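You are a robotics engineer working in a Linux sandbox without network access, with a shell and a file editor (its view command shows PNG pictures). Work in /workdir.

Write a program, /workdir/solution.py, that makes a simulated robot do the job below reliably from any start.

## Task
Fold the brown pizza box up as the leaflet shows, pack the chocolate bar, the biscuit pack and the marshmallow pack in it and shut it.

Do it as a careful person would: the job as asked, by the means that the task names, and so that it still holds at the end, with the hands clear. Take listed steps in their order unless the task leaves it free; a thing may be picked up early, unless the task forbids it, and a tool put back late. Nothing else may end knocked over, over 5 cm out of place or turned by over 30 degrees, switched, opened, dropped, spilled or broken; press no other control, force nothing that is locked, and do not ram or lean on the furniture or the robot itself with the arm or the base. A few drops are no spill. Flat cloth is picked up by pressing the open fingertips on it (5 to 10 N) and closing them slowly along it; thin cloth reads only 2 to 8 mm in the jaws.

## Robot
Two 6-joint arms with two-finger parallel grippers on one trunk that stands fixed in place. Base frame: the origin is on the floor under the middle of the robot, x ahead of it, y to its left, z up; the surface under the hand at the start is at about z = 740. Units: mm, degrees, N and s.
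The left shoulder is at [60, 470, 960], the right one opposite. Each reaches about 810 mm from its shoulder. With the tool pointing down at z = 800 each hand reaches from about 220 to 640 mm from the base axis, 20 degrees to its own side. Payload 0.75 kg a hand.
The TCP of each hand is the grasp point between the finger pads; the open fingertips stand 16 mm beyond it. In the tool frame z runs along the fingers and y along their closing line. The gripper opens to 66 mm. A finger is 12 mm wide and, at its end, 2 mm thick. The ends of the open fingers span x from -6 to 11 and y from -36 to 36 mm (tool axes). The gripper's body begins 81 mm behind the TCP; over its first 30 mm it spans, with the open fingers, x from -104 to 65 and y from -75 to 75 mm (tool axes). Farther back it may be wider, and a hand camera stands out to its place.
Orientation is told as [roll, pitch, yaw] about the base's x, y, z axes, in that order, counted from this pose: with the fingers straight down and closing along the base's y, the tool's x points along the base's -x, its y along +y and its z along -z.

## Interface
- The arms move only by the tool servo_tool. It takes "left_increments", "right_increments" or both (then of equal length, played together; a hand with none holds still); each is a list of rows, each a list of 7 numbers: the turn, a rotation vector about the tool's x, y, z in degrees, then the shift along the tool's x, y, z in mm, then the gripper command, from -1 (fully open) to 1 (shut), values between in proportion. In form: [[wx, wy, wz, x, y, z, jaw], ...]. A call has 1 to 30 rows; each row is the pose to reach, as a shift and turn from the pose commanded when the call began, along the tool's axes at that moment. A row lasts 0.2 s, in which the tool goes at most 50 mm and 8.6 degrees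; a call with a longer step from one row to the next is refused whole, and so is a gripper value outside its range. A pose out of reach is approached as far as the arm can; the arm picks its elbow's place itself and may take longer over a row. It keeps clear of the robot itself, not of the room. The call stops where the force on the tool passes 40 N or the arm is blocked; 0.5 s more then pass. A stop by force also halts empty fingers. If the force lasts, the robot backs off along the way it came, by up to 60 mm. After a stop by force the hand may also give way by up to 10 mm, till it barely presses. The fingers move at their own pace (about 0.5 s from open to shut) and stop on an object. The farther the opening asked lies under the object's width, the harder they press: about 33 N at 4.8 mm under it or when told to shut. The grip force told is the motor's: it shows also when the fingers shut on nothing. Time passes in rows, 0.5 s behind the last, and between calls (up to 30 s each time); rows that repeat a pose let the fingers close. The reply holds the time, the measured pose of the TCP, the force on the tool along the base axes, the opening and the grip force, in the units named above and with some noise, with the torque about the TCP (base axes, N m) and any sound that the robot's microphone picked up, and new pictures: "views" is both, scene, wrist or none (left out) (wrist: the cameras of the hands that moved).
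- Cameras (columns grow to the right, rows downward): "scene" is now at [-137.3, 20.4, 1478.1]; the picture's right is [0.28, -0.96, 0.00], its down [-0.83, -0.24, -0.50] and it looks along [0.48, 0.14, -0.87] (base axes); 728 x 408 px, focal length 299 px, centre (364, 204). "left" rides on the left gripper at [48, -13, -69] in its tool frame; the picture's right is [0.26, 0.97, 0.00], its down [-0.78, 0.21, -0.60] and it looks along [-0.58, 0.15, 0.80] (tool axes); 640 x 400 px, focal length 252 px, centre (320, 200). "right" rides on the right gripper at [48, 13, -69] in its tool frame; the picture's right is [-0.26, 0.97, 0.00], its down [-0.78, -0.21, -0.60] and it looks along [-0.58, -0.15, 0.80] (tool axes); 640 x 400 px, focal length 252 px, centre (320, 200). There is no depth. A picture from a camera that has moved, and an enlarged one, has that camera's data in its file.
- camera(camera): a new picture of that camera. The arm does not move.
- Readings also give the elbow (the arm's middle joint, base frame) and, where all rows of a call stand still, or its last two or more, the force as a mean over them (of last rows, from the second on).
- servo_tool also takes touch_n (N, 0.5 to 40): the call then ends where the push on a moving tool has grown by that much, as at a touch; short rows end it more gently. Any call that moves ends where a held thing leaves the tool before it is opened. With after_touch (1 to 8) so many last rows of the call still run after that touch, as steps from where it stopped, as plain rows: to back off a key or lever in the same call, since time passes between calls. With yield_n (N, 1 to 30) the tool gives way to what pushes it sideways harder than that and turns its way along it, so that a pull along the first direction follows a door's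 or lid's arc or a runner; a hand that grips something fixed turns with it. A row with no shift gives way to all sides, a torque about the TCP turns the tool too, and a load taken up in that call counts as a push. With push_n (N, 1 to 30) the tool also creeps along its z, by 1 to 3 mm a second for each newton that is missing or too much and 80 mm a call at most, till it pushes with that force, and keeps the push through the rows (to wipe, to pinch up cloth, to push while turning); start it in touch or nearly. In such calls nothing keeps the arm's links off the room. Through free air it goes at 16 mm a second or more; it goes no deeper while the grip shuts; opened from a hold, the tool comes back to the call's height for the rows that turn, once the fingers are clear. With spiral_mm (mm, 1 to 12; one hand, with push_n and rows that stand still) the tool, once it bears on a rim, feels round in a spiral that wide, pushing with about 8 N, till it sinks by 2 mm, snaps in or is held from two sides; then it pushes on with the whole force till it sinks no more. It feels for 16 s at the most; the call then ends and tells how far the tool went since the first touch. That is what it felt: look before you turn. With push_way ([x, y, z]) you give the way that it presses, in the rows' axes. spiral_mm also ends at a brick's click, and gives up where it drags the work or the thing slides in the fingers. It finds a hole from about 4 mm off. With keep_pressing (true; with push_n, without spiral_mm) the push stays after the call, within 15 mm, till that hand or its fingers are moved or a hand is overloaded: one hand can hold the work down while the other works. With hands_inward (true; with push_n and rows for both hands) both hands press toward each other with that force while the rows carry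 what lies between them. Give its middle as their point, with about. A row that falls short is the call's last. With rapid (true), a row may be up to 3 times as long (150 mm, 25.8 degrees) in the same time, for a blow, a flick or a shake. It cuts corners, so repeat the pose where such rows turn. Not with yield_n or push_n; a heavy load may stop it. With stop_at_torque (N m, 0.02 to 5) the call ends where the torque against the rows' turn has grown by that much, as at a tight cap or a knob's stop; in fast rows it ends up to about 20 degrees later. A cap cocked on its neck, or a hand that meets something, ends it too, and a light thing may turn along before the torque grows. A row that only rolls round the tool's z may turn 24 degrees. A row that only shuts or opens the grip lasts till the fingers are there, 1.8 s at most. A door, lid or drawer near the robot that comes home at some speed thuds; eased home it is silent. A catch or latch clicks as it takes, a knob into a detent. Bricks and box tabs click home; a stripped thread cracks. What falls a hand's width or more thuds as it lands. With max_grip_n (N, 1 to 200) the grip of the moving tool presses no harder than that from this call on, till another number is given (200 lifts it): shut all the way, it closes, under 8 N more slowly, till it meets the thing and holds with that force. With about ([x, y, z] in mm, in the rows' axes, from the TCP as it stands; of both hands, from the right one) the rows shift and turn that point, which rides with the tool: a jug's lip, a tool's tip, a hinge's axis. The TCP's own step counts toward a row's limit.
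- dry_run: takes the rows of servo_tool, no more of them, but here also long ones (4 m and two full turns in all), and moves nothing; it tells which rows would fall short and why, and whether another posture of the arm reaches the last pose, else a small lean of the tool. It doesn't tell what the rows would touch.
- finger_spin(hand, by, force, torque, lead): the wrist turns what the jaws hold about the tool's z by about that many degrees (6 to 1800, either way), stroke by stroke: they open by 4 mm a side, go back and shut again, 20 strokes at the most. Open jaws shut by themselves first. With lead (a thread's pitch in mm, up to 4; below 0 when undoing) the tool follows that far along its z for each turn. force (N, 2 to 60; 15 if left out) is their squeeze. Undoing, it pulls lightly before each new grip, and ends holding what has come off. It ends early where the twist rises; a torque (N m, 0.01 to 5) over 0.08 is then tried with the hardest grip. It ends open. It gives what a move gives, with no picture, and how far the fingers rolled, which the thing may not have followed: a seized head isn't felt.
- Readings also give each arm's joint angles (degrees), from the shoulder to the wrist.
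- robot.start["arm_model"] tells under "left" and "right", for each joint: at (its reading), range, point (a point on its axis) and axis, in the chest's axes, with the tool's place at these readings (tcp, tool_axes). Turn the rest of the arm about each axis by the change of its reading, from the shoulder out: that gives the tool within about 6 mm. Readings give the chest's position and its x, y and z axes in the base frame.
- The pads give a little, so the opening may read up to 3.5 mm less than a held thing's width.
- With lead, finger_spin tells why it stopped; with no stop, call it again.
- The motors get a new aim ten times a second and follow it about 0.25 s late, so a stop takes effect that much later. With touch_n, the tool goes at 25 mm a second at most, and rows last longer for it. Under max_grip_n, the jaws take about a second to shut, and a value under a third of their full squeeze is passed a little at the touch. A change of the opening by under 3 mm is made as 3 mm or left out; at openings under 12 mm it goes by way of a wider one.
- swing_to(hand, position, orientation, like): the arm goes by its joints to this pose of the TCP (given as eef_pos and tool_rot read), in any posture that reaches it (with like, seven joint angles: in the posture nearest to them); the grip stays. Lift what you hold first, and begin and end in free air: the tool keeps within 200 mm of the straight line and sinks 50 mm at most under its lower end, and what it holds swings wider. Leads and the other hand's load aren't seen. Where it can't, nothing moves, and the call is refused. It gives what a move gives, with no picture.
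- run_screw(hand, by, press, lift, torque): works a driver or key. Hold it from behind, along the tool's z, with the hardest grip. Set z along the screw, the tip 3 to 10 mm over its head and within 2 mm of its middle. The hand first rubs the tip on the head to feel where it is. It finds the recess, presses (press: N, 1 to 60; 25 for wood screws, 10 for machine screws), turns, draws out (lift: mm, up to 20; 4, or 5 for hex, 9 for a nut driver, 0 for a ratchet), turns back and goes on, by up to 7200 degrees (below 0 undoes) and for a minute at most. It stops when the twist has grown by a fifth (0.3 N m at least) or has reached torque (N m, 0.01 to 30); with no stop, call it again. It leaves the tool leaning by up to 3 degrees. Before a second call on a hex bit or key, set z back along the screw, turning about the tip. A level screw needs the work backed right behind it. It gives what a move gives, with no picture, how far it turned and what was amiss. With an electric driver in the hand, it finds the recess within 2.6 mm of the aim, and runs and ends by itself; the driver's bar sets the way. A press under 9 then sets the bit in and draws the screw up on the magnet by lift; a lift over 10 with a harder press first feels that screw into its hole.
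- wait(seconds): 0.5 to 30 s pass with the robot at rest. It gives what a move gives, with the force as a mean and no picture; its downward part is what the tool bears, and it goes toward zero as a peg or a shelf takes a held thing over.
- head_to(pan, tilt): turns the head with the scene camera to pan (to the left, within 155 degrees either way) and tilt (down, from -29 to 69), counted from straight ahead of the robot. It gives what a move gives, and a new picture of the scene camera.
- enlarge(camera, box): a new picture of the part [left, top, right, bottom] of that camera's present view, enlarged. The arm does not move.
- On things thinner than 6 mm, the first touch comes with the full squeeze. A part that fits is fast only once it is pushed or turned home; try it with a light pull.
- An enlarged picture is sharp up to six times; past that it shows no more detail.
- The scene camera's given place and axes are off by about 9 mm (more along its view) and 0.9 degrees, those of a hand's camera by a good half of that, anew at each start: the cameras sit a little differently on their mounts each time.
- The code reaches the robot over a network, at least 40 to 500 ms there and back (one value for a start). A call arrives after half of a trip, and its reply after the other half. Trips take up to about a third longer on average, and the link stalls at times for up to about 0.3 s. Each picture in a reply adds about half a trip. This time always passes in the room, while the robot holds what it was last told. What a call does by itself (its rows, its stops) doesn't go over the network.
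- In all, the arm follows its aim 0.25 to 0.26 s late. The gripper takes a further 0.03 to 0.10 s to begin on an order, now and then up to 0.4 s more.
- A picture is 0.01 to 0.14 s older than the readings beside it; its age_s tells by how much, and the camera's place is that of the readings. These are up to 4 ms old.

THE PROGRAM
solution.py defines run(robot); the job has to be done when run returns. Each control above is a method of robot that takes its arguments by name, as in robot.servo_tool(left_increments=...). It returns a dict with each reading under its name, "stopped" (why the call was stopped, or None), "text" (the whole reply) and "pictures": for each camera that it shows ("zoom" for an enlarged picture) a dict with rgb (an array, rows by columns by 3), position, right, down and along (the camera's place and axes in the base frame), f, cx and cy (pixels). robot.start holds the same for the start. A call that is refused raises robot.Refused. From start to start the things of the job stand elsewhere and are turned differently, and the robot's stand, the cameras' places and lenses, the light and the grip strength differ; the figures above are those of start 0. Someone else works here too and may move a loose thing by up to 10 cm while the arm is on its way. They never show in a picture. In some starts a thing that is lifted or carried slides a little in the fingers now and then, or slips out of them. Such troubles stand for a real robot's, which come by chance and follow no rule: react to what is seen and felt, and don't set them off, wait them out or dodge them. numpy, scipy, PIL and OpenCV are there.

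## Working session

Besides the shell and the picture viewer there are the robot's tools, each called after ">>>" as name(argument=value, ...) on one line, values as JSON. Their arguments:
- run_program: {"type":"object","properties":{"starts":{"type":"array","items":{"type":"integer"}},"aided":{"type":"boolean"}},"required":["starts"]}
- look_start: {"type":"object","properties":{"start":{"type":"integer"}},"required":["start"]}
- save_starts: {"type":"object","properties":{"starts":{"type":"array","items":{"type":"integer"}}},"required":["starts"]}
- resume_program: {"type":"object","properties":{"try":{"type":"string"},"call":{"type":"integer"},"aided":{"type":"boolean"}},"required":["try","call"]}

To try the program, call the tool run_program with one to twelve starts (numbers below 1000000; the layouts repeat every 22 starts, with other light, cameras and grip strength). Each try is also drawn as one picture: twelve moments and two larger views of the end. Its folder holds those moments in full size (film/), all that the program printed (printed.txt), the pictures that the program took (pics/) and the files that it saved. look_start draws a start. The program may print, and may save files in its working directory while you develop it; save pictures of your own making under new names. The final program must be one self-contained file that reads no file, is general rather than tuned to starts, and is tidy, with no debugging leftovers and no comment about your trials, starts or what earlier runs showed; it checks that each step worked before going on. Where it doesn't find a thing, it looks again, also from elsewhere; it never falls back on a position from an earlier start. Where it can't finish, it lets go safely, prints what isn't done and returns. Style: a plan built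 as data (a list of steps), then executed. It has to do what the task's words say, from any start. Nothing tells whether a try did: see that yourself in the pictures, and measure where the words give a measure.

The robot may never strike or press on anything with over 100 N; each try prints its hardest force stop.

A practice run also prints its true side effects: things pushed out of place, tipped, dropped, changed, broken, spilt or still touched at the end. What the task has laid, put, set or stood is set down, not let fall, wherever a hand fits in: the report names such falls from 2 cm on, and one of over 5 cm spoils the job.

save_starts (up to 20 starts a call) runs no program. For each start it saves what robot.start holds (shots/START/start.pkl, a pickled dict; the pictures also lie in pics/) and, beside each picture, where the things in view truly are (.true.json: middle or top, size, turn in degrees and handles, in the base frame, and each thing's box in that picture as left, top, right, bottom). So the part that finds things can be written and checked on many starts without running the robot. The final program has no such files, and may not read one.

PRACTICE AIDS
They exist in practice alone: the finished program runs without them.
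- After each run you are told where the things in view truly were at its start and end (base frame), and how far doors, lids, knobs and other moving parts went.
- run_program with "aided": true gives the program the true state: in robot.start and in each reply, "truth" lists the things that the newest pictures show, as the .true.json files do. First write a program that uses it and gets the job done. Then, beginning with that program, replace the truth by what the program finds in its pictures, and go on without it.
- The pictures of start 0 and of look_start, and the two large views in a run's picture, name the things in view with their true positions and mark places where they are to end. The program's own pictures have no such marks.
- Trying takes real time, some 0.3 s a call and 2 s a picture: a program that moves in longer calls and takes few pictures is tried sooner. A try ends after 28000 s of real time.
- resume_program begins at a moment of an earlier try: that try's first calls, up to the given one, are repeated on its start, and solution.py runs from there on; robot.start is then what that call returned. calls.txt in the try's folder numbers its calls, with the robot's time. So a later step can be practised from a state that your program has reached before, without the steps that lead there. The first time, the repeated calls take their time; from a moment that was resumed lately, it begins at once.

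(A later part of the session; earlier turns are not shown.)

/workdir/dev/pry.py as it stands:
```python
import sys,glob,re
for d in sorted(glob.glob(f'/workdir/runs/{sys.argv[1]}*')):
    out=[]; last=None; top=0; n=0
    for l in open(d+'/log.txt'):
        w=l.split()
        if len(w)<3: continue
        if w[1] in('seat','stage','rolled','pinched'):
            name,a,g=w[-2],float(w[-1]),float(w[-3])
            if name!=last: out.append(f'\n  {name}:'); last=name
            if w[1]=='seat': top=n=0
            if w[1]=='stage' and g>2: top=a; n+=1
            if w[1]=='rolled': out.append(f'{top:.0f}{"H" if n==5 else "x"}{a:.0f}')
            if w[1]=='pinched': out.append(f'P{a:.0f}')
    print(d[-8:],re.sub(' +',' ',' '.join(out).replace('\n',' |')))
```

>>> run_program(starts=[23,25,26,27,28,31,32,33,36,42], aided=true)

```text
start 23: the program ran to its end; ended at 1796 s after 808 calls; force stops 0; side effects: none; picture: runs/074_start23/film.png
truly, at the start (base frame, mm): brown pizza box middle [362.0, -20.0, 741.0], turned -177.0 degrees; chocolate bar middle [323.0, 336.0, 748.0], turned 59.0 degrees; brown pizza box inside top [362.0, -21.0, 743.0], turned -177.0 degrees; biscuit pack middle [520.0, 216.0, 751.0], turned 3.0 degrees; marshmallow pack middle [592.0, 326.0, 751.0], turned 46.0 degrees; brown pizza box right side middle [245.0, -25.0, 741.0], turned to 0.0 degrees (shut 90.0, open 0.0); brown pizza box right front ear middle [240.0, 97.0, 741.0], turned to -0.0 degrees (shut 90.0, open 0.0); brown pizza box front wall middle [357.0, 102.0, 741.0], turned to -0.0 degrees (shut 90.0, open 0.0); brown pizza box wall top middle [355.0, 131.0, 741.0], turned to 0.0 degrees (shut 90.0, open 0.0); brown pizza box right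 back ear middle [251.0, -147.0, 741.0], turned to 0.0 degrees (shut 90.0, open 0.0); brown pizza box back wall middle [368.0, -142.0, 741.0], turned to -0.0 degrees (shut 90.0, open 0.0); brown pizza box inner wall middle [354.0, 160.0, 741.0], turned to 0.0 degrees (shut 90.0, open 0.0); brown pizza box left side middle [479.0, -15.0, 741.0], turned to 0.0 degrees (shut 90.0, open 0.0); brown pizza box left front ear middle [473.0, 108.0, 741.0], turned to -0.0 degrees (shut 90.0, open 0.0); brown pizza box left back ear middle [484.0, -136.0, 741.0], turned to 0.0 degrees (shut 90.0, open 0.0); brown pizza box right lid wing middle [266.0, -267.0, 741.0], turned to 0.0 degrees (shut 90.0, open 0.0)
truly, at the end (base frame, mm): brown pizza box middle [418.0, -49.0, 741.0], turned 180.0 degrees; brown pizza box back wall middle [418.0, -147.0, 767.0], turned to 87.6 degrees (shut 90.0, open 0.0); brown pizza box wall top middle [418.0, 45.0, 793.0], turned to 85.8 degrees (shut 90.0, open 0.0); brown pizza box front wall middle [418.0, 48.0, 767.0], turned to 89.4 degrees (shut 90.0, open 0.0); brown pizza box inner wall middle [418.0, 41.0, 768.0], turned to 93.4 degrees (shut 90.0, open 0.0); brown pizza box lid flap middle [418.0, 36.0, 771.0], turned to 87.0 degrees (shut 90.0, open 0.0); brown pizza box right lid wing middle [334.0, -53.0, 772.0], turned to 96.7 degrees (shut 90.0, open 0.0); brown pizza box lid middle [418.0, -56.0, 792.0], turned to 92.7 degrees (shut 90.0, open 0.0)
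truly, parts that move: brown pizza box right side turns from 90 (shut) to 0 (open) degrees: 0 at the start, 0 to 153.6 on the way, 89.2 at the end; brown pizza box right front ear turns from 90 (shut) to 0 (open) degrees: -0 at the start, -49.4 to 149.5 on the way, 89.6 at the end; brown pizza box front wall turns from 90 (shut) to 0 (open) degrees: -0 at the start, -0.1 to 90.6 on the way, 89.4 at the end; brown pizza box wall top turns from 90 (shut) to 0 (open) degrees: 0 at the start, -1 to 86.7 on the way, 85.8 at the end; brown pizza box right back ear turns from 90 (shut) to 0 (open) degrees: 0 at the start, -49.8 to 150 on the way, 89.4 at the end; brown pizza box back wall turns from 90 (shut) to 0 (open) degrees: -0 at the start, -2.4 to 90.5 on the way, 87.6 at the end; brown pizza box inner wall turns from 90 (shut) to 0 (open) degrees: 0 at the start, -0.1 to 121.8 on the way, 93.4 at the end; brown pizza box left side turns from 90 (shut) to 0 (open) degrees: 0 at the start, 0 to 146 on the way, 89.3 at the end
raise the front wall: the inner could not be lifted
raise the front wall: the inner could not be lifted

start 25: the program ran to its end; ended at 1205 s after 553 calls; force stops 0; side effects: none; picture: runs/074_start25/film.png
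truly, at the start (base frame, mm): brown pizza box middle [472.0, -42.0, 741.0], turned -180.0 degrees; chocolate bar middle [362.0, 315.0, 748.0], turned -61.0 degrees; brown pizza box inside top [472.0, -44.0, 743.0], turned -180.0 degrees; biscuit pack middle [511.0, 312.0, 751.0], turned -92.0 degrees; marshmallow pack middle [621.0, 256.0, 751.0], turned 51.0 degrees; brown pizza box inner wall middle [471.0, 137.0, 741.0], turned to 0.0 degrees (shut 90.0, open 0.0); brown pizza box right side middle [355.0, -43.0, 741.0], turned to 0.0 degrees (shut 90.0, open 0.0); brown pizza box wall top middle [471.0, 109.0, 741.0], turned to -0.0 degrees (shut 90.0, open 0.0); brown pizza box right back ear middle [356.0, -165.0, 741.0], turned to 0.0 degrees (shut 90.0, open 0.0); brown pizza box front wall middle [471.0, 80.0, 741.0], turned to -0.0 degrees (shut 90.0, open 0.0); brown pizza box right front ear middle [354.0, 79.0, 741.0], turned to -0.0 degrees (shut 90.0, open 0.0); brown pizza box left front ear middle [588.0, 81.0, 741.0], turned to -0.0 degrees (shut 90.0, open 0.0); brown pizza box back wall middle [473.0, -165.0, 741.0], turned to -0.0 degrees (shut 90.0, open 0.0); brown pizza box right lid wing middle [367.0, -286.0, 741.0], turned to 0.0 degrees (shut 90.0, open 0.0); brown pizza box lid middle [474.0, -282.0, 741.0], turned to -0.0 degrees (shut 90.0, open 0.0); brown pizza box left side middle [589.0, -41.0, 741.0], turned to 0.0 degrees (shut 90.0, open 0.0)
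truly, at the end (base frame, mm): brown pizza box middle [420.0, -41.0, 741.0], turned 180.0 degrees; brown pizza box back wall middle [419.0, -139.0, 767.0], turned to 87.6 degrees (shut 90.0, open 0.0); brown pizza box wall top middle [420.0, 52.0, 793.0], turned to 83.2 degrees (shut 90.0, open 0.0); brown pizza box front wall middle [420.0, 56.0, 767.0], turned to 89.5 degrees (shut 90.0, open 0.0); brown pizza box inner wall middle [420.0, 49.0, 768.0], turned to 95.9 degrees (shut 90.0, open 0.0); brown pizza box lid flap middle [420.0, 44.0, 770.0], turned to 86.9 degrees (shut 90.0, open 0.0)
truly, parts that move: brown pizza box inner wall turns from 90 (shut) to 0 (open) degrees: 0 at the start, 0 to 122.6 on the way, 95.9 at the end; brown pizza box right side turns from 90 (shut) to 0 (open) degrees: 0 at the start, 0 to 151 on the way, 88.8 at the end; brown pizza box wall top turns from 90 (shut) to 0 (open) degrees: -0 at the start, -1.4 to 84.2 on the way, 83.2 at the end; brown pizza box right back ear turns from 90 (shut) to 0 (open) degrees: 0 at the start, -39.8 to 151.2 on the way, 89.6 at the end; brown pizza box front wall turns from 90 (shut) to 0 (open) degrees: -0 at the start, -0.1 to 90.5 on the way, 89.5 at the end; brown pizza box right front ear turns from 90 (shut) to 0 (open) degrees: -0 at the start, -39.3 to 149 on the way, 89.6 at the end; brown pizza box left front ear turns from 90 (shut) to 0 (open) degrees: -0 at the start, -78.8 to 152.8 on the way, 89.6 at the end; brown pizza box back wall turns from 90 (shut) to 0 (open) degrees: -0 at the start, -2.6 to 90.5 on the way, 87.6 at the end

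start 26: the program ran to its end; ended at 1249 s after 567 calls; force stops 0; side effects: none; picture: runs/074_start26/film.png
truly, at the start (base frame, mm): brown pizza box middle [418.0, -15.0, 741.0], turned -178.0 degrees; chocolate bar middle [315.0, 324.0, 748.0], turned -45.0 degrees; brown pizza box inside top [418.0, -17.0, 743.0], turned -178.0 degrees; biscuit pack middle [441.0, 355.0, 751.0], turned 83.0 degrees; marshmallow pack middle [556.0, 320.0, 751.0], turned 75.0 degrees; brown pizza box right side middle [301.0, -20.0, 741.0], turned to 0.0 degrees (shut 90.0, open 0.0); brown pizza box right front ear middle [295.0, 102.0, 741.0], turned to -0.0 degrees (shut 90.0, open 0.0); brown pizza box front wall middle [412.0, 107.0, 741.0], turned to -0.0 degrees (shut 90.0, open 0.0); brown pizza box right back ear middle [306.0, -142.0, 741.0], turned to 0.0 degrees (shut 90.0, open 0.0); brown pizza box back wall middle [423.0, -137.0, 741.0], turned to -0.0 degrees (shut 90.0, open 0.0); brown pizza box wall top middle [411.0, 136.0, 741.0], turned to -0.0 degrees (shut 90.0, open 0.0); brown pizza box inner wall middle [410.0, 164.0, 741.0], turned to 0.0 degrees (shut 90.0, open 0.0); brown pizza box left side middle [535.0, -10.0, 741.0], turned to 0.0 degrees (shut 90.0, open 0.0); brown pizza box left front ear middle [529.0, 112.0, 741.0], turned to -0.0 degrees (shut 90.0, open 0.0); brown pizza box left back ear middle [540.0, -132.0, 741.0], turned to 0.0 degrees (shut 90.0, open 0.0); brown pizza box right lid wing middle [321.0, -262.0, 741.0], turned to 0.0 degrees (shut 90.0, open 0.0)
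truly, at the end (base frame, mm): brown pizza box middle [415.0, -39.0, 741.0], turned -178.0 degrees; brown pizza box wall top middle [412.0, 55.0, 793.0], turned to 84.9 degrees (shut 90.0, open 0.0); brown pizza box back wall middle [418.0, -136.0, 767.0], turned to 87.6 degrees (shut 90.0, open 0.0); brown pizza box front wall middle [412.0, 58.0, 767.0], turned to 89.5 degrees (shut 90.0, open 0.0); brown pizza box inner wall middle [412.0, 51.0, 768.0], turned to 94.2 degrees (shut 90.0, open 0.0); brown pizza box lid flap middle [412.0, 47.0, 771.0], turned to 87.2 degrees (shut 90.0, open 0.0)
truly, parts that move: brown pizza box right side turns from 90 (shut) to 0 (open) degrees: 0 at the start, 0 to 156 on the way, 89.3 at the end; brown pizza box right front ear turns from 90 (shut) to 0 (open) degrees: -0 at the start, -57 to 149.2 on the way, 89.7 at the end; brown pizza box front wall turns from 90 (shut) to 0 (open) degrees: -0 at the start, -0.1 to 90.6 on the way, 89.5 at the end; brown pizza box right back ear turns from 90 (shut) to 0 (open) degrees: 0 at the start, -57.4 to 152.3 on the way, 89.3 at the end; brown pizza box back wall turns from 90 (shut) to 0 (open) degrees: -0 at the start, -2.2 to 90.5 on the way, 87.6 at the end; brown pizza box wall top turns from 90 (shut) to 0 (open) degrees: -0 at the start, -1.2 to 86.3 on the way, 84.9 at the end; brown pizza box inner wall turns from 90 (shut) to 0 (open) degrees: 0 at the start, 0 to 122 on the way, 94.2 at the end; brown pizza box left side turns from 90 (shut) to 0 (open) degrees: 0 at the start, 0 to 152.9 on the way, 89.3 at the end

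start 27: the program ran to its end; ended at 1276 s after 563 calls; force stops 2, the hardest at 40 N; side effects: none; picture: runs/074_start27/film.png
truly, at the start (base frame, mm): brown pizza box middle [372.0, -40.0, 741.0], turned 157.0 degrees; chocolate bar middle [275.0, 259.0, 748.0], turned -108.0 degrees; brown pizza box inside top [371.0, -41.0, 743.0], turned 157.0 degrees; biscuit pack middle [449.0, 408.0, 751.0], turned -81.0 degrees; marshmallow pack middle [431.0, 251.0, 751.0], turned 173.0 degrees; brown pizza box back wall middle [324.0, -152.0, 741.0], turned to -0.0 degrees (shut 90.0, open 0.0); brown pizza box right side middle [264.0, 6.0, 741.0], turned to 0.0 degrees (shut 90.0, open 0.0); brown pizza box left side middle [479.0, -86.0, 741.0], turned to 0.0 degrees (shut 90.0, open 0.0); brown pizza box right back ear middle [216.0, -106.0, 741.0], turned to 0.0 degrees (shut 90.0, open 0.0); brown pizza box front wall middle [420.0, 73.0, 741.0], turned to -0.0 degrees (shut 90.0, open 0.0); brown pizza box left back ear middle [431.0, -198.0, 741.0], turned to 0.0 degrees (shut 90.0, open 0.0); brown pizza box wall top middle [431.0, 99.0, 741.0], turned to -0.0 degrees (shut 90.0, open 0.0); brown pizza box right front ear middle [312.0, 119.0, 741.0], turned to -0.0 degrees (shut 90.0, open 0.0); brown pizza box left front ear middle [527.0, 27.0, 741.0], turned to -0.0 degrees (shut 90.0, open 0.0); brown pizza box inner wall middle [442.0, 126.0, 741.0], turned to 0.0 degrees (shut 90.0, open 0.0); brown pizza box lid middle [278.0, -260.0, 741.0], turned to -0.0 degrees (shut 90.0, open 0.0)
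truly, at the end (base frame, mm): brown pizza box middle [420.0, -39.0, 741.0], turned -179.0 degrees; brown pizza box right back ear middle [358.0, -133.0, 767.0], turned to 89.6 degrees (shut 90.0, open 0.0); brown pizza box back wall middle [422.0, -136.0, 767.0], turned to 87.5 degrees (shut 90.0, open 0.0); brown pizza box wall top middle [418.0, 55.0, 793.0], turned to 84.7 degrees (shut 90.0, open 0.0); brown pizza box front wall middle [418.0, 58.0, 767.0], turned to 89.5 degrees (shut 90.0, open 0.0); brown pizza box inner wall middle [418.0, 51.0, 768.0], turned to 94.5 degrees (shut 90.0, open 0.0); brown pizza box lid flap middle [418.0, 46.0, 772.0], turned to 87.3 degrees (shut 90.0, open 0.0)
truly, parts that move: brown pizza box back wall turns from 90 (shut) to 0 (open) degrees: -0 at the start, -2.2 to 90.5 on the way, 87.5 at the end; brown pizza box right side turns from 90 (shut) to 0 (open) degrees: 0 at the start, 0 to 159.2 on the way, 88.9 at the end; brown pizza box left side turns from 90 (shut) to 0 (open) degrees: 0 at the start, 0 to 162.1 on the way, 90.1 at the end; brown pizza box right back ear turns from 90 (shut) to 0 (open) degrees: 0 at the start, -68.1 to 151.9 on the way, 89.6 at the end; brown pizza box front wall turns from 90 (shut) to 0 (open) degrees: -0 at the start, -0.1 to 90.6 on the way, 89.5 at the end; brown pizza box left back ear turns from 90 (shut) to 0 (open) degrees: 0 at the start, -77.5 to 154.7 on the way, 89.5 at the end; brown pizza box wall top turns from 90 (shut) to 0 (open) degrees: -0 at the start, -1.4 to 85.8 on the way, 84.7 at the end; brown pizza box right front ear turns from 90 (shut) to 0 (open) degrees: -0 at the start, -67.7 to 149.8 on the way, 89.8 at the end

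start 28: the program ran to its end; ended at 1248 s after 573 calls; force stops 0; side effects: none; picture: runs/074_start28/film.png
truly, at the start (base frame, mm): brown pizza box middle [389.0, -4.0, 741.0], turned 165.0 degrees; chocolate bar middle [344.0, 293.0, 748.0], turned 112.0 degrees; brown pizza box inside top [388.0, -6.0, 743.0], turned 165.0 degrees; biscuit pack middle [452.0, 337.0, 751.0], turned -85.0 degrees; marshmallow pack middle [551.0, 293.0, 751.0], turned 95.0 degrees; brown pizza box right side middle [276.0, 27.0, 741.0], turned to -0.0 degrees (shut 90.0, open 0.0); brown pizza box right back ear middle [244.0, -91.0, 741.0], turned to 0.0 degrees (shut 90.0, open 0.0); brown pizza box back wall middle [357.0, -122.0, 741.0], turned to -0.0 degrees (shut 90.0, open 0.0); brown pizza box inner wall middle [436.0, 169.0, 741.0], turned to 0.0 degrees (shut 90.0, open 0.0); brown pizza box right front ear middle [308.0, 145.0, 741.0], turned to -0.0 degrees (shut 90.0, open 0.0); brown pizza box wall top middle [428.0, 142.0, 741.0], turned to -0.0 degrees (shut 90.0, open 0.0); brown pizza box front wall middle [421.0, 114.0, 741.0], turned to -0.0 degrees (shut 90.0, open 0.0); brown pizza box right lid wing middle [222.0, -210.0, 741.0], turned to 0.0 degrees (shut 90.0, open 0.0); brown pizza box left side middle [502.0, -35.0, 741.0], turned to 0.0 degrees (shut 90.0, open 0.0); brown pizza box lid middle [326.0, -235.0, 741.0], turned to -0.0 degrees (shut 90.0, open 0.0); brown pizza box left back ear middle [470.0, -152.0, 741.0], turned to 0.0 degrees (shut 90.0, open 0.0)
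truly, at the end (base frame, mm): brown pizza box middle [434.0, -34.0, 741.0], turned 175.0 degrees; brown pizza box right back ear middle [362.0, -121.0, 767.0], turned to 89.4 degrees (shut 90.0, open 0.0); brown pizza box wall top middle [443.0, 59.0, 793.0], turned to 84.3 degrees (shut 90.0, open 0.0); brown pizza box back wall middle [425.0, -132.0, 767.0], turned to 87.4 degrees (shut 90.0, open 0.0); brown pizza box front wall middle [443.0, 62.0, 767.0], turned to 89.5 degrees (shut 90.0, open 0.0); brown pizza box lid flap middle [442.0, 51.0, 780.0], turned to 89.3 degrees (shut 90.0, open 0.0); brown pizza box inner wall middle [442.0, 55.0, 768.0], turned to 94.8 degrees (shut 90.0, open 0.0)
truly, parts that move: brown pizza box right side turns from 90 (shut) to 0 (open) degrees: -0 at the start, -0 to 157.2 on the way, 89.1 at the end; brown pizza box right back ear turns from 90 (shut) to 0 (open) degrees: 0 at the start, -61.1 to 152.4 on the way, 89.4 at the end; brown pizza box back wall turns from 90 (shut) to 0 (open) degrees: -0 at the start, -2.4 to 90.5 on the way, 87.4 at the end; brown pizza box inner wall turns from 90 (shut) to 0 (open) degrees: 0 at the start, -0.1 to 126.6 on the way, 94.8 at the end; brown pizza box right front ear turns from 90 (shut) to 0 (open) degrees: -0 at the start, -60.7 to 147 on the way, 89.6 at the end; brown pizza box wall top turns from 90 (shut) to 0 (open) degrees: -0 at the start, -0 to 85.2 on the way, 84.3 at the end; brown pizza box front wall turns from 90 (shut) to 0 (open) degrees: -0 at the start, -0.1 to 90.5 on the way, 89.5 at the end; brown pizza box right lid wing turns from 90 (shut) to 0 (open) degrees: 0 at the start, 0 to 164.5 on the way, 97.2 at the end

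start 31: the program ran to its end; ended at 1255 s after 504 calls; force stops 0; side effects: none; picture: runs/074_start31/film.png
truly, at the start (base frame, mm): brown pizza box middle [386.0, -5.0, 741.0], turned 172.0 degrees; chocolate bar middle [321.0, 344.0, 748.0], turned -156.0 degrees; brown pizza box inside top [386.0, -6.0, 743.0], turned 172.0 degrees; biscuit pack middle [450.0, 285.0, 751.0], turned -88.0 degrees; marshmallow pack middle [565.0, 338.0, 751.0], turned 79.0 degrees; brown pizza box right side middle [270.0, 11.0, 741.0], turned to -0.0 degrees (shut 90.0, open 0.0); brown pizza box right back ear middle [254.0, -109.0, 741.0], turned to 0.0 degrees (shut 90.0, open 0.0); brown pizza box right front ear middle [287.0, 133.0, 741.0], turned to -0.0 degrees (shut 90.0, open 0.0); brown pizza box back wall middle [370.0, -126.0, 741.0], turned to -0.0 degrees (shut 90.0, open 0.0); brown pizza box front wall middle [403.0, 117.0, 741.0], turned to -0.0 degrees (shut 90.0, open 0.0); brown pizza box wall top middle [407.0, 145.0, 741.0], turned to -0.0 degrees (shut 90.0, open 0.0); brown pizza box inner wall middle [411.0, 173.0, 741.0], turned to 0.0 degrees (shut 90.0, open 0.0); brown pizza box left side middle [502.0, -20.0, 741.0], turned to 0.0 degrees (shut 90.0, open 0.0); brown pizza box right lid wing middle [247.0, -230.0, 741.0], turned to 0.0 degrees (shut 90.0, open 0.0); brown pizza box left back ear middle [486.0, -141.0, 741.0], turned to 0.0 degrees (shut 90.0, open 0.0); brown pizza box lid middle [354.0, -242.0, 741.0], turned to -0.0 degrees (shut 90.0, open 0.0)
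truly, at the end (base frame, mm): brown pizza box middle [421.0, -42.0, 741.0], turned -179.0 degrees; brown pizza box right back ear middle [358.0, -136.0, 767.0], turned to 89.6 degrees (shut 90.0, open 0.0); brown pizza box back wall middle [422.0, -139.0, 767.0], turned to 87.6 degrees (shut 90.0, open 0.0); brown pizza box wall top middle [420.0, 52.0, 793.0], turned to 84.9 degrees (shut 90.0, open 0.0); brown pizza box front wall middle [420.0, 55.0, 767.0], turned to 89.5 degrees (shut 90.0, open 0.0); brown pizza box inner wall middle [420.0, 48.0, 768.0], turned to 94.3 degrees (shut 90.0, open 0.0); brown pizza box lid flap middle [420.0, 43.0, 771.0], turned to 87.1 degrees (shut 90.0, open 0.0)
truly, parts that move: brown pizza box right side turns from 90 (shut) to 0 (open) degrees: -0 at the start, -0 to 153.6 on the way, 88.9 at the end; brown pizza box right back ear turns from 90 (shut) to 0 (open) degrees: 0 at the start, -50 to 151.8 on the way, 89.6 at the end; brown pizza box right front ear turns from 90 (shut) to 0 (open) degrees: -0 at the start, -49.5 to 149.1 on the way, 89.6 at the end; brown pizza box back wall turns from 90 (shut) to 0 (open) degrees: -0 at the start, -2.4 to 90.5 on the way, 87.6 at the end; brown pizza box front wall turns from 90 (shut) to 0 (open) degrees: -0 at the start, -0.2 to 90.5 on the way, 89.5 at the end; brown pizza box wall top turns from 90 (shut) to 0 (open) degrees: -0 at the start, -1.3 to 86.1 on the way, 84.9 at the end; brown pizza box inner wall turns from 90 (shut) to 0 (open) degrees: 0 at the start, 0 to 121.3 on the way, 94.3 at the end; brown pizza box left side turns from 90 (shut) to 0 (open) degrees: 0 at the start, 0 to 143.7 on the way, 89.3 at the end

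start 32: the program ran to its end; ended at 1196 s after 524 calls; force stops 0; side effects: none; picture: runs/074_start32/film.png
truly, at the start (base frame, mm): brown pizza box middle [385.0, -90.0, 741.0], turned -157.0 degrees; chocolate bar middle [309.0, 230.0, 748.0], turned -4.0 degrees; brown pizza box inside top [386.0, -92.0, 743.0], turned -157.0 degrees; biscuit pack middle [371.0, 362.0, 751.0], turned -153.0 degrees; marshmallow pack middle [451.0, 258.0, 751.0], turned -4.0 degrees; brown pizza box front wall middle [337.0, 22.0, 741.0], turned to -0.0 degrees (shut 90.0, open 0.0); brown pizza box wall top middle [326.0, 49.0, 741.0], turned to -0.0 degrees (shut 90.0, open 0.0); brown pizza box inner wall middle [314.0, 75.0, 741.0], turned to 0.0 degrees (shut 90.0, open 0.0); brown pizza box right front ear middle [229.0, -24.0, 741.0], turned to -0.0 degrees (shut 90.0, open 0.0); brown pizza box right side middle [277.0, -136.0, 741.0], turned to 0.0 degrees (shut 90.0, open 0.0); brown pizza box left front ear middle [445.0, 68.0, 741.0], turned to -0.0 degrees (shut 90.0, open 0.0); brown pizza box left side middle [493.0, -44.0, 741.0], turned to 0.0 degrees (shut 90.0, open 0.0); brown pizza box back wall middle [433.0, -203.0, 741.0], turned to -0.0 degrees (shut 90.0, open 0.0); brown pizza box right back ear middle [325.0, -248.0, 741.0], turned to 0.0 degrees (shut 90.0, open 0.0); brown pizza box left back ear middle [540.0, -156.0, 741.0], turned to 0.0 degrees (shut 90.0, open 0.0); brown pizza box lid middle [479.0, -310.0, 741.0], turned to -0.0 degrees (shut 90.0, open 0.0)
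truly, at the end (base frame, mm): brown pizza box middle [418.0, -46.0, 741.0], turned 180.0 degrees; brown pizza box right back ear middle [354.0, -139.0, 767.0], turned to 89.5 degrees (shut 90.0, open 0.0); brown pizza box wall top middle [419.0, 47.0, 793.0], turned to 84.1 degrees (shut 90.0, open 0.0); brown pizza box back wall middle [418.0, -144.0, 767.0], turned to 87.5 degrees (shut 90.0, open 0.0); brown pizza box front wall middle [419.0, 50.0, 767.0], turned to 89.5 degrees (shut 90.0, open 0.0); brown pizza box inner wall middle [419.0, 43.0, 768.0], turned to 95.0 degrees (shut 90.0, open 0.0); brown pizza box lid flap middle [419.0, 39.0, 772.0], turned to 87.3 degrees (shut 90.0, open 0.0)
truly, parts that move: brown pizza box front wall turns from 90 (shut) to 0 (open) degrees: -0 at the start, -0.1 to 90.6 on the way, 89.5 at the end; brown pizza box wall top turns from 90 (shut) to 0 (open) degrees: -0 at the start, -0.1 to 85.5 on the way, 84.1 at the end; brown pizza box inner wall turns from 90 (shut) to 0 (open) degrees: 0 at the start, 0 to 123.1 on the way, 95 at the end; brown pizza box right front ear turns from 90 (shut) to 0 (open) degrees: -0 at the start, -59.5 to 150 on the way, 89.6 at the end; brown pizza box right side turns from 90 (shut) to 0 (open) degrees: 0 at the start, 0 to 156.8 on the way, 88.9 at the end; brown pizza box left front ear turns from 90 (shut) to 0 (open) degrees: -0 at the start, -27.8 to 156.8 on the way, 89.6 at the end; brown pizza box left side turns from 90 (shut) to 0 (open) degrees: 0 at the start, 0 to 148.2 on the way, 89.7 at the end; brown pizza box back wall turns from 90 (shut) to 0 (open) degrees: -0 at the start, -2.2 to 90.5 on the way, 87.5 at the end

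start 33: the program ran to its end; ended at 1430 s after 549 calls; force stops 2, the hardest at 40 N; side effects: none; picture: runs/074_start33/film.png
truly, at the start (base frame, mm): brown pizza box middle [438.0, -28.0, 741.0], turned 166.0 degrees; chocolate bar middle [262.0, 233.0, 748.0], turned -74.0 degrees; brown pizza box inside top [438.0, -30.0, 743.0], turned 166.0 degrees; biscuit pack middle [394.0, 261.0, 751.0], turned -110.0 degrees; marshmallow pack middle [570.0, 266.0, 751.0], turned 161.0 degrees; brown pizza box right side middle [325.0, 1.0, 741.0], turned to 0.0 degrees (shut 90.0, open 0.0); brown pizza box right back ear middle [295.0, -117.0, 741.0], turned to 0.0 degrees (shut 90.0, open 0.0); brown pizza box back wall middle [408.0, -147.0, 741.0], turned to -0.0 degrees (shut 90.0, open 0.0); brown pizza box right front ear middle [356.0, 120.0, 741.0], turned to -0.0 degrees (shut 90.0, open 0.0); brown pizza box front wall middle [469.0, 90.0, 741.0], turned to -0.0 degrees (shut 90.0, open 0.0); brown pizza box wall top middle [476.0, 118.0, 741.0], turned to 0.0 degrees (shut 90.0, open 0.0); brown pizza box left side middle [552.0, -58.0, 741.0], turned to 0.0 degrees (shut 90.0, open 0.0); brown pizza box right lid wing middle [274.0, -237.0, 741.0], turned to 0.0 degrees (shut 90.0, open 0.0); brown pizza box left back ear middle [521.0, -175.0, 741.0], turned to 0.0 degrees (shut 90.0, open 0.0); brown pizza box inner wall middle [483.0, 146.0, 741.0], turned to 0.0 degrees (shut 90.0, open 0.0); brown pizza box lid middle [379.0, -260.0, 741.0], turned to -0.0 degrees (shut 90.0, open 0.0)
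truly, at the end (base frame, mm): brown pizza box middle [505.0, 5.0, 741.0], turned -172.0 degrees; chocolate bar middle [558.0, 11.0, 751.0], turned 100.0 degrees; brown pizza box inside top [505.0, 3.0, 743.0], turned -172.0 degrees; biscuit pack middle [512.0, 7.0, 754.0], turned -80.0 degrees; marshmallow pack middle [459.0, -2.0, 754.0], turned 99.0 degrees; brown pizza box right lid wing middle [430.0, -81.0, 864.0], turned to 93.5 degrees (shut 90.0, open 0.0); brown pizza box wall top middle [491.0, 97.0, 793.0], turned to 83.4 degrees (shut 90.0, open 0.0); brown pizza box front wall middle [491.0, 101.0, 767.0], turned to 89.5 degrees (shut 90.0, open 0.0); brown pizza box inner wall middle [492.0, 94.0, 768.0], turned to 95.7 degrees (shut 90.0, open 0.0); brown pizza box lid middle [518.0, -88.0, 868.0], turned to 57.2 degrees (shut 90.0, open 0.0); brown pizza box lid flap middle [511.0, -38.0, 964.0], turned to 38.1 degrees (shut 90.0, open 0.0); brown pizza box right back ear middle [456.0, -98.0, 767.0], turned to 86.8 degrees (shut 90.0, open 0.0)
truly, parts that move: brown pizza box right side turns from 90 (shut) to 0 (open) degrees: 0 at the start, 0 to 149.5 on the way, 89.1 at the end; brown pizza box right back ear turns from 90 (shut) to 0 (open) degrees: 0 at the start, -34.3 to 153.4 on the way, 86.8 at the end; brown pizza box back wall turns from 90 (shut) to 0 (open) degrees: -0 at the start, -2.2 to 90.5 on the way, 53.8 at the end; brown pizza box right front ear turns from 90 (shut) to 0 (open) degrees: -0 at the start, -33.8 to 148.5 on the way, 89.6 at the end; brown pizza box front wall turns from 90 (shut) to 0 (open) degrees: -0 at the start, -0.1 to 90.5 on the way, 89.5 at the end; brown pizza box wall top turns from 90 (shut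) to 0 (open) degrees: 0 at the start, -1.3 to 84.6 on the way, 83.4 at the end; brown pizza box left side turns from 90 (shut) to 0 (open) degrees: 0 at the start, 0 to 148.7 on the way, 88.9 at the end; brown pizza box right lid wing turns from 90 (shut) to 0 (open) degrees: 0 at the start, 0 to 159.7 on the way, 93.5 at the end
shut the lid and tuck its flap in: the lid does not stay shut
shut the lid and tuck its flap in: a move ended early: stopped in row 24 (right hand): the force on the tool passed its limit at 40 N (the readings are from after the stop); the commanded pose is now the measured one
shut the lid and tuck its flap in: a move ended early: stopped in row 25 (right hand): the force on the tool passed its limit at 40 N (the readings are from after the stop); the commanded pose is now the measured one

start 36: the program ran to its end; ended at 1372 s after 544 calls; force stops 0; side effects: none; picture: runs/074_start36/film.png
truly, at the start (base frame, mm): brown pizza box middle [388.0, -53.0, 741.0], turned -176.0 degrees; chocolate bar middle [351.0, 333.0, 748.0], turned -100.0 degrees; brown pizza box inside top [388.0, -54.0, 743.0], turned -176.0 degrees; biscuit pack middle [461.0, 275.0, 751.0], turned -115.0 degrees; marshmallow pack middle [577.0, 292.0, 751.0], turned 71.0 degrees; brown pizza box right side middle [271.0, -61.0, 741.0], turned to 0.0 degrees (shut 90.0, open 0.0); brown pizza box right front ear middle [262.0, 61.0, 741.0], turned to -0.0 degrees (shut 90.0, open 0.0); brown pizza box front wall middle [379.0, 69.0, 741.0], turned to -0.0 degrees (shut 90.0, open 0.0); brown pizza box wall top middle [376.0, 98.0, 741.0], turned to -0.0 degrees (shut 90.0, open 0.0); brown pizza box inner wall middle [374.0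, 127.0, 741.0], turned to 0.0 degrees (shut 90.0, open 0.0); brown pizza box right back ear middle [280.0, -183.0, 741.0], turned to 0.0 degrees (shut 90.0, open 0.0); brown pizza box back wall middle [397.0, -174.0, 741.0], turned to -0.0 degrees (shut 90.0, open 0.0); brown pizza box left side middle [505.0, -44.0, 741.0], turned to 0.0 degrees (shut 90.0, open 0.0); brown pizza box left front ear middle [495.0, 78.0, 741.0], turned to -0.0 degrees (shut 90.0, open 0.0); brown pizza box left back ear middle [514.0, -165.0, 741.0], turned to 0.0 degrees (shut 90.0, open 0.0); brown pizza box right lid wing middle [299.0, -303.0, 741.0], turned to 0.0 degrees (shut 90.0, open 0.0)
truly, at the end (base frame, mm): brown pizza box middle [422.0, -36.0, 741.0], turned 180.0 degrees; brown pizza box back wall middle [422.0, -134.0, 767.0], turned to 87.5 degrees (shut 90.0, open 0.0); brown pizza box wall top middle [422.0, 58.0, 793.0], turned to 85.1 degrees (shut 90.0, open 0.0); brown pizza box front wall middle [422.0, 61.0, 767.0], turned to 89.5 degrees (shut 90.0, open 0.0); brown pizza box inner wall middle [422.0, 54.0, 768.0], turned to 94.1 degrees (shut 90.0, open 0.0); brown pizza box lid flap middle [422.0, 49.0, 771.0], turned to 87.1 degrees (shut 90.0, open 0.0)
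truly, parts that move: brown pizza box right side turns from 90 (shut) to 0 (open) degrees: 0 at the start, 0 to 155.2 on the way, 89.4 at the end; brown pizza box right front ear turns from 90 (shut) to 0 (open) degrees: -0 at the start, -54.7 to 149.1 on the way, 89.6 at the end; brown pizza box front wall turns from 90 (shut) to 0 (open) degrees: -0 at the start, -0.1 to 90.6 on the way, 89.5 at the end; brown pizza box wall top turns from 90 (shut) to 0 (open) degrees: -0 at the start, -1.2 to 86 on the way, 85.1 at the end; brown pizza box inner wall turns from 90 (shut) to 0 (open) degrees: 0 at the start, 0 to 122.5 on the way, 94.1 at the end; brown pizza box right back ear turns from 90 (shut) to 0 (open) degrees: 0 at the start, -55.1 to 150.8 on the way, 89.4 at the end; brown pizza box back wall turns from 90 (shut) to 0 (open) degrees: -0 at the start, -2.5 to 90.5 on the way, 87.5 at the end; brown pizza box left side turns from 90 (shut) to 0 (open) degrees: 0 at the start, 0 to 150.4 on the way, 89.8 at the end
crease the back wall and fold the flap: the flap has slipped from the fingers

start 42: the program ran to its end; ended at 1368 s after 649 calls; force stops 0; side effects: none; picture: runs/074_start42/film.png
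truly, at the start (base frame, mm): brown pizza box middle [461.0, 6.0, 741.0], turned 160.0 degrees; chocolate bar middle [343.0, 273.0, 748.0], turned -79.0 degrees; brown pizza box inside top [460.0, 4.0, 743.0], turned 160.0 degrees; biscuit pack middle [470.0, 279.0, 751.0], turned -135.0 degrees; marshmallow pack middle [623.0, 298.0, 751.0], turned -165.0 degrees; brown pizza box inner wall middle [522.0, 175.0, 741.0], turned to 0.0 degrees (shut 90.0, open 0.0); brown pizza box right front ear middle [392.0, 161.0, 741.0], turned to -0.0 degrees (shut 90.0, open 0.0); brown pizza box wall top middle [512.0, 148.0, 741.0], turned to 0.0 degrees (shut 90.0, open 0.0); brown pizza box right back ear middle [309.0, -69.0, 741.0], turned to 0.0 degrees (shut 90.0, open 0.0); brown pizza box front wall middle [502.0, 121.0, 741.0], turned to -0.0 degrees (shut 90.0, open 0.0); brown pizza box right side middle [351.0, 46.0, 741.0], turned to -0.0 degrees (shut 90.0, open 0.0); brown pizza box right lid wing middle [278.0, -186.0, 741.0], turned to 0.0 degrees (shut 90.0, open 0.0); brown pizza box back wall middle [419.0, -109.0, 741.0], turned to -0.0 degrees (shut 90.0, open 0.0); brown pizza box lid middle [379.0, -219.0, 741.0], turned to -0.0 degrees (shut 90.0, open 0.0); brown pizza box left front ear middle [612.0, 81.0, 741.0], turned to -0.0 degrees (shut 90.0, open 0.0); brown pizza box left back ear middle [529.0, -148.0, 741.0], turned to 0.0 degrees (shut 90.0, open 0.0)
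truly, at the end (base frame, mm): brown pizza box middle [419.0, -39.0, 741.0], turned 179.0 degrees; brown pizza box back wall middle [418.0, -137.0, 767.0], turned to 87.5 degrees (shut 90.0, open 0.0); brown pizza box wall top middle [420.0, 54.0, 793.0], turned to 84.8 degrees (shut 90.0, open 0.0); brown pizza box front wall middle [420.0, 58.0, 767.0], turned to 89.5 degrees (shut 90.0, open 0.0); brown pizza box inner wall middle [420.0, 51.0, 768.0], turned to 94.3 degrees (shut 90.0, open 0.0); brown pizza box lid flap middle [420.0, 46.0, 771.0], turned to 87.2 degrees (shut 90.0, open 0.0)
truly, parts that move: brown pizza box inner wall turns from 90 (shut) to 0 (open) degrees: 0 at the start, -0.2 to 123.8 on the way, 94.3 at the end; brown pizza box right front ear turns from 90 (shut) to 0 (open) degrees: -0 at the start, -73.9 to 150 on the way, 89.6 at the end; brown pizza box wall top turns from 90 (shut) to 0 (open) degrees: 0 at the start, -0.7 to 86.1 on the way, 84.8 at the end; brown pizza box right back ear turns from 90 (shut) to 0 (open) degrees: 0 at the start, -74.3 to 150.4 on the way, 89.5 at the end; brown pizza box front wall turns from 90 (shut) to 0 (open) degrees: -0 at the start, -0.1 to 90.5 on the way, 89.5 at the end; brown pizza box right side turns from 90 (shut) to 0 (open) degrees: -0 at the start, -0 to 161.1 on the way, 88.9 at the end; brown pizza box right lid wing turns from 90 (shut) to 0 (open) degrees: 0 at the start, 0 to 165.1 on the way, 97 at the end; brown pizza box back wall turns from 90 (shut) to 0 (open) degrees: -0 at the start, -2.1 to 90.5 on the way, 87.5 at the end
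raise the front wall: the inner could not be lifted
```

```bash
cd /workdir; python3 dev/pry.py 074; ./S 074 'TROUBLE|STOP|GAVE|sought|poor' 130
```

```text
_start23  | rs: 40H16 57H27 P88 | ls: 17x2 41H17 59H30 P82 | inner: 23x12 30x22 46x33 40x33 41x33 44x33 41x33 0x33 44x33 45x33 40x33 41x33 41x33 47x33 47x33 41x33 40x33 42x33 0x33 P72 | flap: 41H17 P88 | lw: 24x6 47H21 P89 | rw: 15x3 45H19 P88 | lw: 45H88
_start25  | rs: 25x13 54H25 48H27 P89 | ls: 24x7 46H20 43x29 0x29 P89 | inner: 41H17 P75 | flap: 42H17 P88 | lw: 27x9 50H23 P90 | rw: 27x18 61H29 P90 | lw: 61H91
_start26  | rs: 24x8 49H22 47x29 39x29 38x29 0x29 P77 | ls: 23x5 46H19 61H29 P88 | inner: 40H16 P75 | flap: 42H17 P88 | lw: 22x8 49H22 P88 | rw: 43H18 P88 | lw: 43H88
_start27  | rs: 41H17 59H29 P87 | ls: 25x6 47H21 45x29 0x30 P89 | inner: 41H17 P72 | flap: 41H17 P88 | lw: 26x8 49H23 P89 | rw: 42H18 P87 | lw: 42H91
_start28  | rs: 40H17 59H27 P87 | ls: 26x8 48H21 66H33 P88 | inner: 35H13 P78 | flap: 41H17 P87 | lw: 22x8 49H22 P89 | rw: 42H18 P88 | lw: 42H99
_start31  | rs: 43H18 60H30 P88 | ls: 26x10 52H24 69H35 P83 | inner: 40H16 P74 | flap: 41H17 P88 | lw: 29x13 54H25 P90 | rw: 42H19 P88 | lw: 42H92
_start32  | rs: 40H16 58H28 P88 | ls: 23x5 46H20 61H30 P89 | inner: 40H16 P75 | flap: 42H17 P88 | lw: 28x9 50H22 P89 | rw: 44H20 P88 | lw: 44H93
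_start33  | rs: 40H16 58H28 P87 | ls: 24x6 46H21 64H32 P86 | inner: 40H16 P72 | flap: 42H18 P88 | lw: 23x6 47H21 P89 | rw: 28x15 59H29 P90 | lw: 59H89
_start36  | rs: 41H18 60H30 P87 | ls: 40H16 58H28 P88 | inner: 40H17 P74 | flap: 42H17 P54 P87 | lw: 29x11 53H25 P90 | rw: 26x8 50H23 P88 | lw: 50H93
_start42  | rs: 41H16 58H28 P90 | ls: 40H15 57H27 P89 | inner: 21x13 34x22 47x28 37x28 43x28 0x28 0x28 42x28 0x28 0x28 36x28 56H29 P70 | flap: 42H18 P88 | lw: 28x10 49H22 P89 | rw: 47H21 P88 | lw: 47H91
# 074_start23
3 sought box [360.2 -8.5 183.6] 0.84 [362.0, -20.0, 741.0] 183.0 0 
136 STOP stopped in row 3 (right hand): the held thing left the tool; the commanded pose is now the measured one
174 poor hand fit 0.21
294 poor hand fit 0.21
310 poor hand fit 0.19
325 poor hand fit 0.2
336 poor hand fit 0.19
349 poor hand fit 0.22
361 poor hand fit 0.21
371 TROUBLE perform raise_front take <run_path>.Failed: the inner could not be lifted
513 TROUBLE perform raise_front take <run_path>.Failed: the inner could not be lifted
572 poor hand fit 0.25
585 poor hand fit 0.16
671 poor hand fit 0.41
# 074_start25
3 sought box [481.5 -28.8 181.5] 0.99 [472.0, -42.0, 741.0] 180.0 0 
83 STOP stopped in row 13 (right hand): the held thing left the tool; the commanded pose is now the measured one
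208 poor hand fit 0.37
315 poor hand fit 0.23
445 poor hand fit 0.43
# 074_start26
3 sought box [426.7 -10.2 182. ] 0.97 [418.0, -15.0, 741.0] 182.0 0 
445 poor hand fit 0.0
458 poor hand fit 0.0
# 074_start27
3 sought box [379. -49.4 157. ] 1.0 [372.0, -40.0, 741.0] 157.0 0 
22 STOP stopped in row 5 (right hand): the force on the tool passed its limit at 40 N (the readings are from after the stop); th
25 sought box [380.2 -38.4 160. ] 0.99 [378.0, -37.0, 742.0] 160.0 0 
40 STOP stopped in row 5 (right hand): the force on the tool passed its limit at 40 N (the readings are from after the stop); th
43 sought box [387.4 -36.6 163.1] 0.98 [385.0, -35.0, 742.0] 163.0 0 
337 poor hand fit 0.04
351 poor hand fit 0.02
# 074_start28
3 sought box [402.4 -10.6 164.8] 1.0 [389.0, -4.0, 741.0] 165.0 0 
146 STOP stopped in row 19 (right hand): the held thing left the tool; the commanded pose is now the measured one
192 poor hand fit 0.15
208 poor hand fit 0.01
221 poor hand fit 0.01
252 poor hand fit 0.02
292 poor hand fit 0.28
308 poor hand fit 0.28
# 074_start31
3 sought box [389.2 0.5 172. ] 0.98 [386.0, -5.0, 741.0] 172.0 0 
172 poor hand fit 0.15
# 074_start32
3 sought box [390. -89.7 202.7] 0.99 [385.0, -90.0, 741.0] 203.0 0 
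250 poor hand fit 0.08
264 poor hand fit 0.26
270 STOP stopped in row 30 (left hand): the held thing left the tool; the commanded pose is now the measured one
# 074_start33
3 sought box [462.7 -19.8 165.6] 0.96 [438.0, -28.0, 741.0] 166.0 0 
180 poor hand fit 0.43
288 poor hand fit 0.25
528 TROUBLE perform shut <run_path>.Failed: the lid does not stay shut
535 STOP stopped in row 24 (right hand): the force on the tool passed its limit at 40 N (the readings are from after the stop); t
535 TROUBLE perform shut swing_lid move <run_path>.Stopped: a move ended early: stopped in row 24 (right hand): the force on the t
541 sought box [467.6 -19.8 182.1] 0.81 [465.0, -20.0, 741.0] 182.0 0 rim 90~1/84 inner 90~1/96 back 54~1/54 lid 55~1/57 flap 55~4
546 STOP stopped in row 25 (right hand): the force on the tool passed its limit at 40 N (the readings are from after the stop); t
546 TROUBLE perform shut swing_lid move <run_path>.Stopped: a move ended early: stopped in row 25 (right hand): the force on the t
549 GAVE UP
# 074_start36
3 sought box [407.7 -45.6 184.8] 0.98 [388.0, -53.0, 741.0] 184.0 0 
112 poor hand fit 0.03
292 STOP stopped in row 29 (right hand): the held thing left the tool; the commanded pose is now the measured one
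299 TROUBLE perform raise_back crease_flap bend <run_path>.Failed: the flap has slipped from the fingers
307 sought box [407.1 -24.7 184.6] 0.56 [406.0, -21.0, 741.0] 184.0 0 rim 90~1/85 inner 90~1/94 back 0~0/3 lid 0~0/-1 flap 49~7/26
324 poor hand fit 0.31
# 074_start42
3 sought box [474.9 10.2 160.6] 0.97 [461.0, 6.0, 741.0] 160.0 0 
67 STOP stopped in row 13 (right hand): the held thing left the tool; the commanded pose is now the measured one
270 poor hand fit 0.21
284 poor hand fit 0.3
296 poor hand fit 0.26
311 poor hand fit 0.29
321 poor hand fit 0.2
332 poor hand fit 0.32
344 poor hand fit 0.3
352 TROUBLE perform raise_front take <run_path>.Failed: the inner could not be lifted
363 poor hand fit 0.12
373 poor hand fit 0.23
383 poor hand fit 0.16
425 poor hand fit 0.24
```

```bash
cd /workdir && ./S 074_start33 '.' 190 | sed -n '/== 17/,$p' | sed 's/rim 90~1\/8. inner 90~1\/9. //' | head -60 | cut -c1-170
```

```text
488 == 17 shut the lid and tuck its flap in t 1276.8
491 style (50, 1) [24.7 -1. ]
494 over r [-35 -8 112] [31 -8 111] F [5 5 1] w 65.9 g 0.1 back 90.5 lid 60.5 flap 52.6 rw 95.1 lw 89.3
496 swung box [421. -43.5 178.9] 0.94 [419.0, -43.0, 741.0] 179.0 0 lid 60~1/60 flap 54~1/53 rbe 86~1/86 rw 95~3/95
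498 above l [0 -73 170] [0 -97 147] F [5 -3 1] w 33.0 g 0.1 back 90.5 lid 60.6 flap 52.6 rw 95.1 lw 89.3
500 taken l [-2 -67 141] [-2 -90 118] F [1 0 1] w 33.0 g 0.1 back 89.7 lid 64.8 flap 61.0 rw 95.1 lw 89.3
503 backed r [-33 113 36] [33 113 36] F [4 3 0] w 65.9 g 0.0 back 89.4 lid 65.0 flap 61.0 rw 95.1 lw 89.3
503 box [420.9 -43.8 178.8] 0.86 [419.0, -43.0, 741.0] 179.0 0 lid 64~1/65 flap 54~1/61 rbe 86~1/90 rw 95~3/95
505 guided [0. 0. 0.] l [-3 -62 125] [-3 -85 101] F [0 -3 1] w 33.3 g 0.3 back 85.6 lid 72.1 flap 76.6 rw 95.1 lw 89.3
505 r [-33 112 37] [33 112 36] F [0 2 -1] w 65.9 g 0.1
507 guided [2.9 1.4 -2.1] l [-1 -58 114] [-1 -81 90] F [0 -3 1] w 33.6 g 1.1 back 86.4 lid 80.6 flap 66.4 rw 95.1 lw 89.3
507 r [-35 113 38] [31 112 38] F [0 4 -1] w 65.9 g 0.1
508 box [421.4 -45. 178.4] 0.87 [419.0, -45.0, 741.0] 179.0 0 back 88~1/86 lid 80~1/81 flap 94~8/66 rbe 86~1/89 rw 95~3/95
510 guided [5.1 0.5 -4.2] l [-1 -61 102] [-1 -84 78] F [2 -7 2] w 33.6 g 1.6 back 86.8 lid 84.2 flap 64.5 rw 94.8 lw 89.3
510 r [-36 112 38] [30 112 38] F [0 4 0] w 65.9 g 0.1
511 box [421.7 -46.1 178.3] 0.88 [419.0, -46.0, 741.0] 178.0 0 back 88~1/87 lid 83~1/84 flap 94~8/64 rbe 86~1/89 rw 95~3/95
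513 guided [7. 2.8 -3.1] l [-3 -61 94] [-3 -85 70] F [2 -8 2] w 33.6 g 1.7 back 87.0 lid 86.6 flap 55.0 rw 94.6 lw 89.3
513 r [-38 113 38] [28 113 38] F [0 6 0] w 65.9 g 0.0
515 guided [9. 6.2 -3.9] l [-4 -61 87] [-4 -85 63] F [4 -11 6] w 33.6 g 1.4 back 87.2 lid 89.0 flap 38.4 rw 94.5 lw 89.3
515 r [-39 115 38] [27 114 37] F [0 6 -1] w 65.9 g 0.1
517 guided [9. 8.4 -7.4] l [-8 -56 83] [-7 -78 59] F [1 -7 9] w 32.6 g 0.1 back 87.4 lid 91.1 flap 8.1 rw 94.2 lw 89.3
517 r [-42 118 38] [24 117 37] F [0 7 0] w 65.9 g 0.0
519 rolled l [-11 -55 79] [-11 -109 57] F [-3 2 0] w 57.9 g 0.0 back 90.5 lid 84.5 flap 30.7 rw 94.2 lw 89.3
521 pressed l [-3 -61 63] [-3 -114 40] F [2 -4 8] w 57.9 g 0.6 back 89.9 lid 86.8 flap 40.6 rw 94.2 lw 89.3
523 pressed l [-3 -61 62] [-3 -114 40] F [0 -2 13] w 57.9 g 0.1 back 90.1 lid 86.6 flap 40.7 rw 94.2 lw 89.3
528 box [427. -48.4 177.8] 0.85 [425.0, -48.0, 741.0] 178.0 0 back 52~1/50 lid 50~1/54 flap 90~3/38 rbe 86~1/86 rw 95~3/94
528 TROUBLE perform shut <run_path>.Failed: the lid does not stay shut
528 exc l [154 -396 241] [136 -451 241] F [-3 2 0] w 57.9 g 0.0
528 exc r [108 389 292] [129 327 292] F [-4 -1 1] w 65.9 g 0.1
528 box [427. -48.4 177.8] 0.85 [425.0, -48.0, 741.0] 178.0 0 back 52~1/50 lid 50~1/54 flap 60~8/38 rbe 86~1/86 rw 95~3/94
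533 style (62, 1) [51.7 53.1]
535 TEXT ['stops so far: 1, the hardest at 40 N']
535 STOP stopped in row 24 (right hand): the force on the tool passed its limit at 40 N (the readings are from after the stop); t
535 TROUBLE perform shut swing_lid move <run_path>.Stopped: a move ended early: stopped in row 24 (right hand): the force on the tool passed its limit at 40 N (the readin
535 exc l [-29 -131 27] [-29 -131 27] F [0 -1 0] w 0.0 g 0.1
535 exc r [-76 23 167] [-11 17 165] F [-4 -2 0] w 65.9 g 0.1
535 box [427.1 -48.3 177.9] 0.86 [463.0, -17.0, 741.0] 183.0 0 back 52~1/63 lid 53~1/61 flap 55~5/38 rbe 86~1/86 rw 95~3/94 lbe 89~0/101
536 TEXT ['stops so far: 1, the hardest at 40 N']
537 TEXT ['stops so far: 1, the hardest at 40 N']
538 TEXT ['stops so far: 1, the hardest at 40 N']
540 TEXT ['stops so far: 1, the hardest at 40 N']
541 sought box [467.6 -19.8 182.1] 0.81 [465.0, -20.0, 741.0] 182.0 0 back 54~1/54 lid 55~1/57 flap 55~4/38 rbe 86~1/87 rw 95~3/94 lbe 89~0/101
542 TEXT ['stops so far: 1, the hardest at 40 N']
544 TEXT ['stops so far: 1, the hardest at 40 N']
544 style (62, -1) [54.2 55.2]
545 TEXT ['stops so far: 1, the hardest at 40 N']
546 TEXT ['stops so far: 2, the hardest at 40 N']
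546 STOP stopped in row 25 (right hand): the force on the tool passed its limit at 40 N (the readings are from after the stop); t
546 TROUBLE perform shut swing_lid move <run_path>.Stopped: a move ended early: stopped in row 25 (right hand): the force on the tool passed its limit at 40 N (the readin
546 exc l [-24 -124 26] [-24 -125 26] F [2 -3 5] w 0.6 g 0.9
546 exc r [-11 24 163] [-77 30 166] F [-5 -2 1] w 65.9 g 0.0
546 box [467.6 -19.8 182.1] 0.81 [502.0, 8.0, 741.0] 189.0 0 back 54~1/64 lid 55~1/60 flap 54~3/38 rbe 86~1/104 rw 95~3/94 lbe 89~0/101 lw 89~0/87
547 TEXT ['stops so far: 2, the hardest at 40 N']
548 TEXT ['stops so far: 2, the hardest at 40 N']
549 TEXT ['stops so far: 2, the hardest at 40 N']
549 GAVE UP
549 END t 1430.0
```

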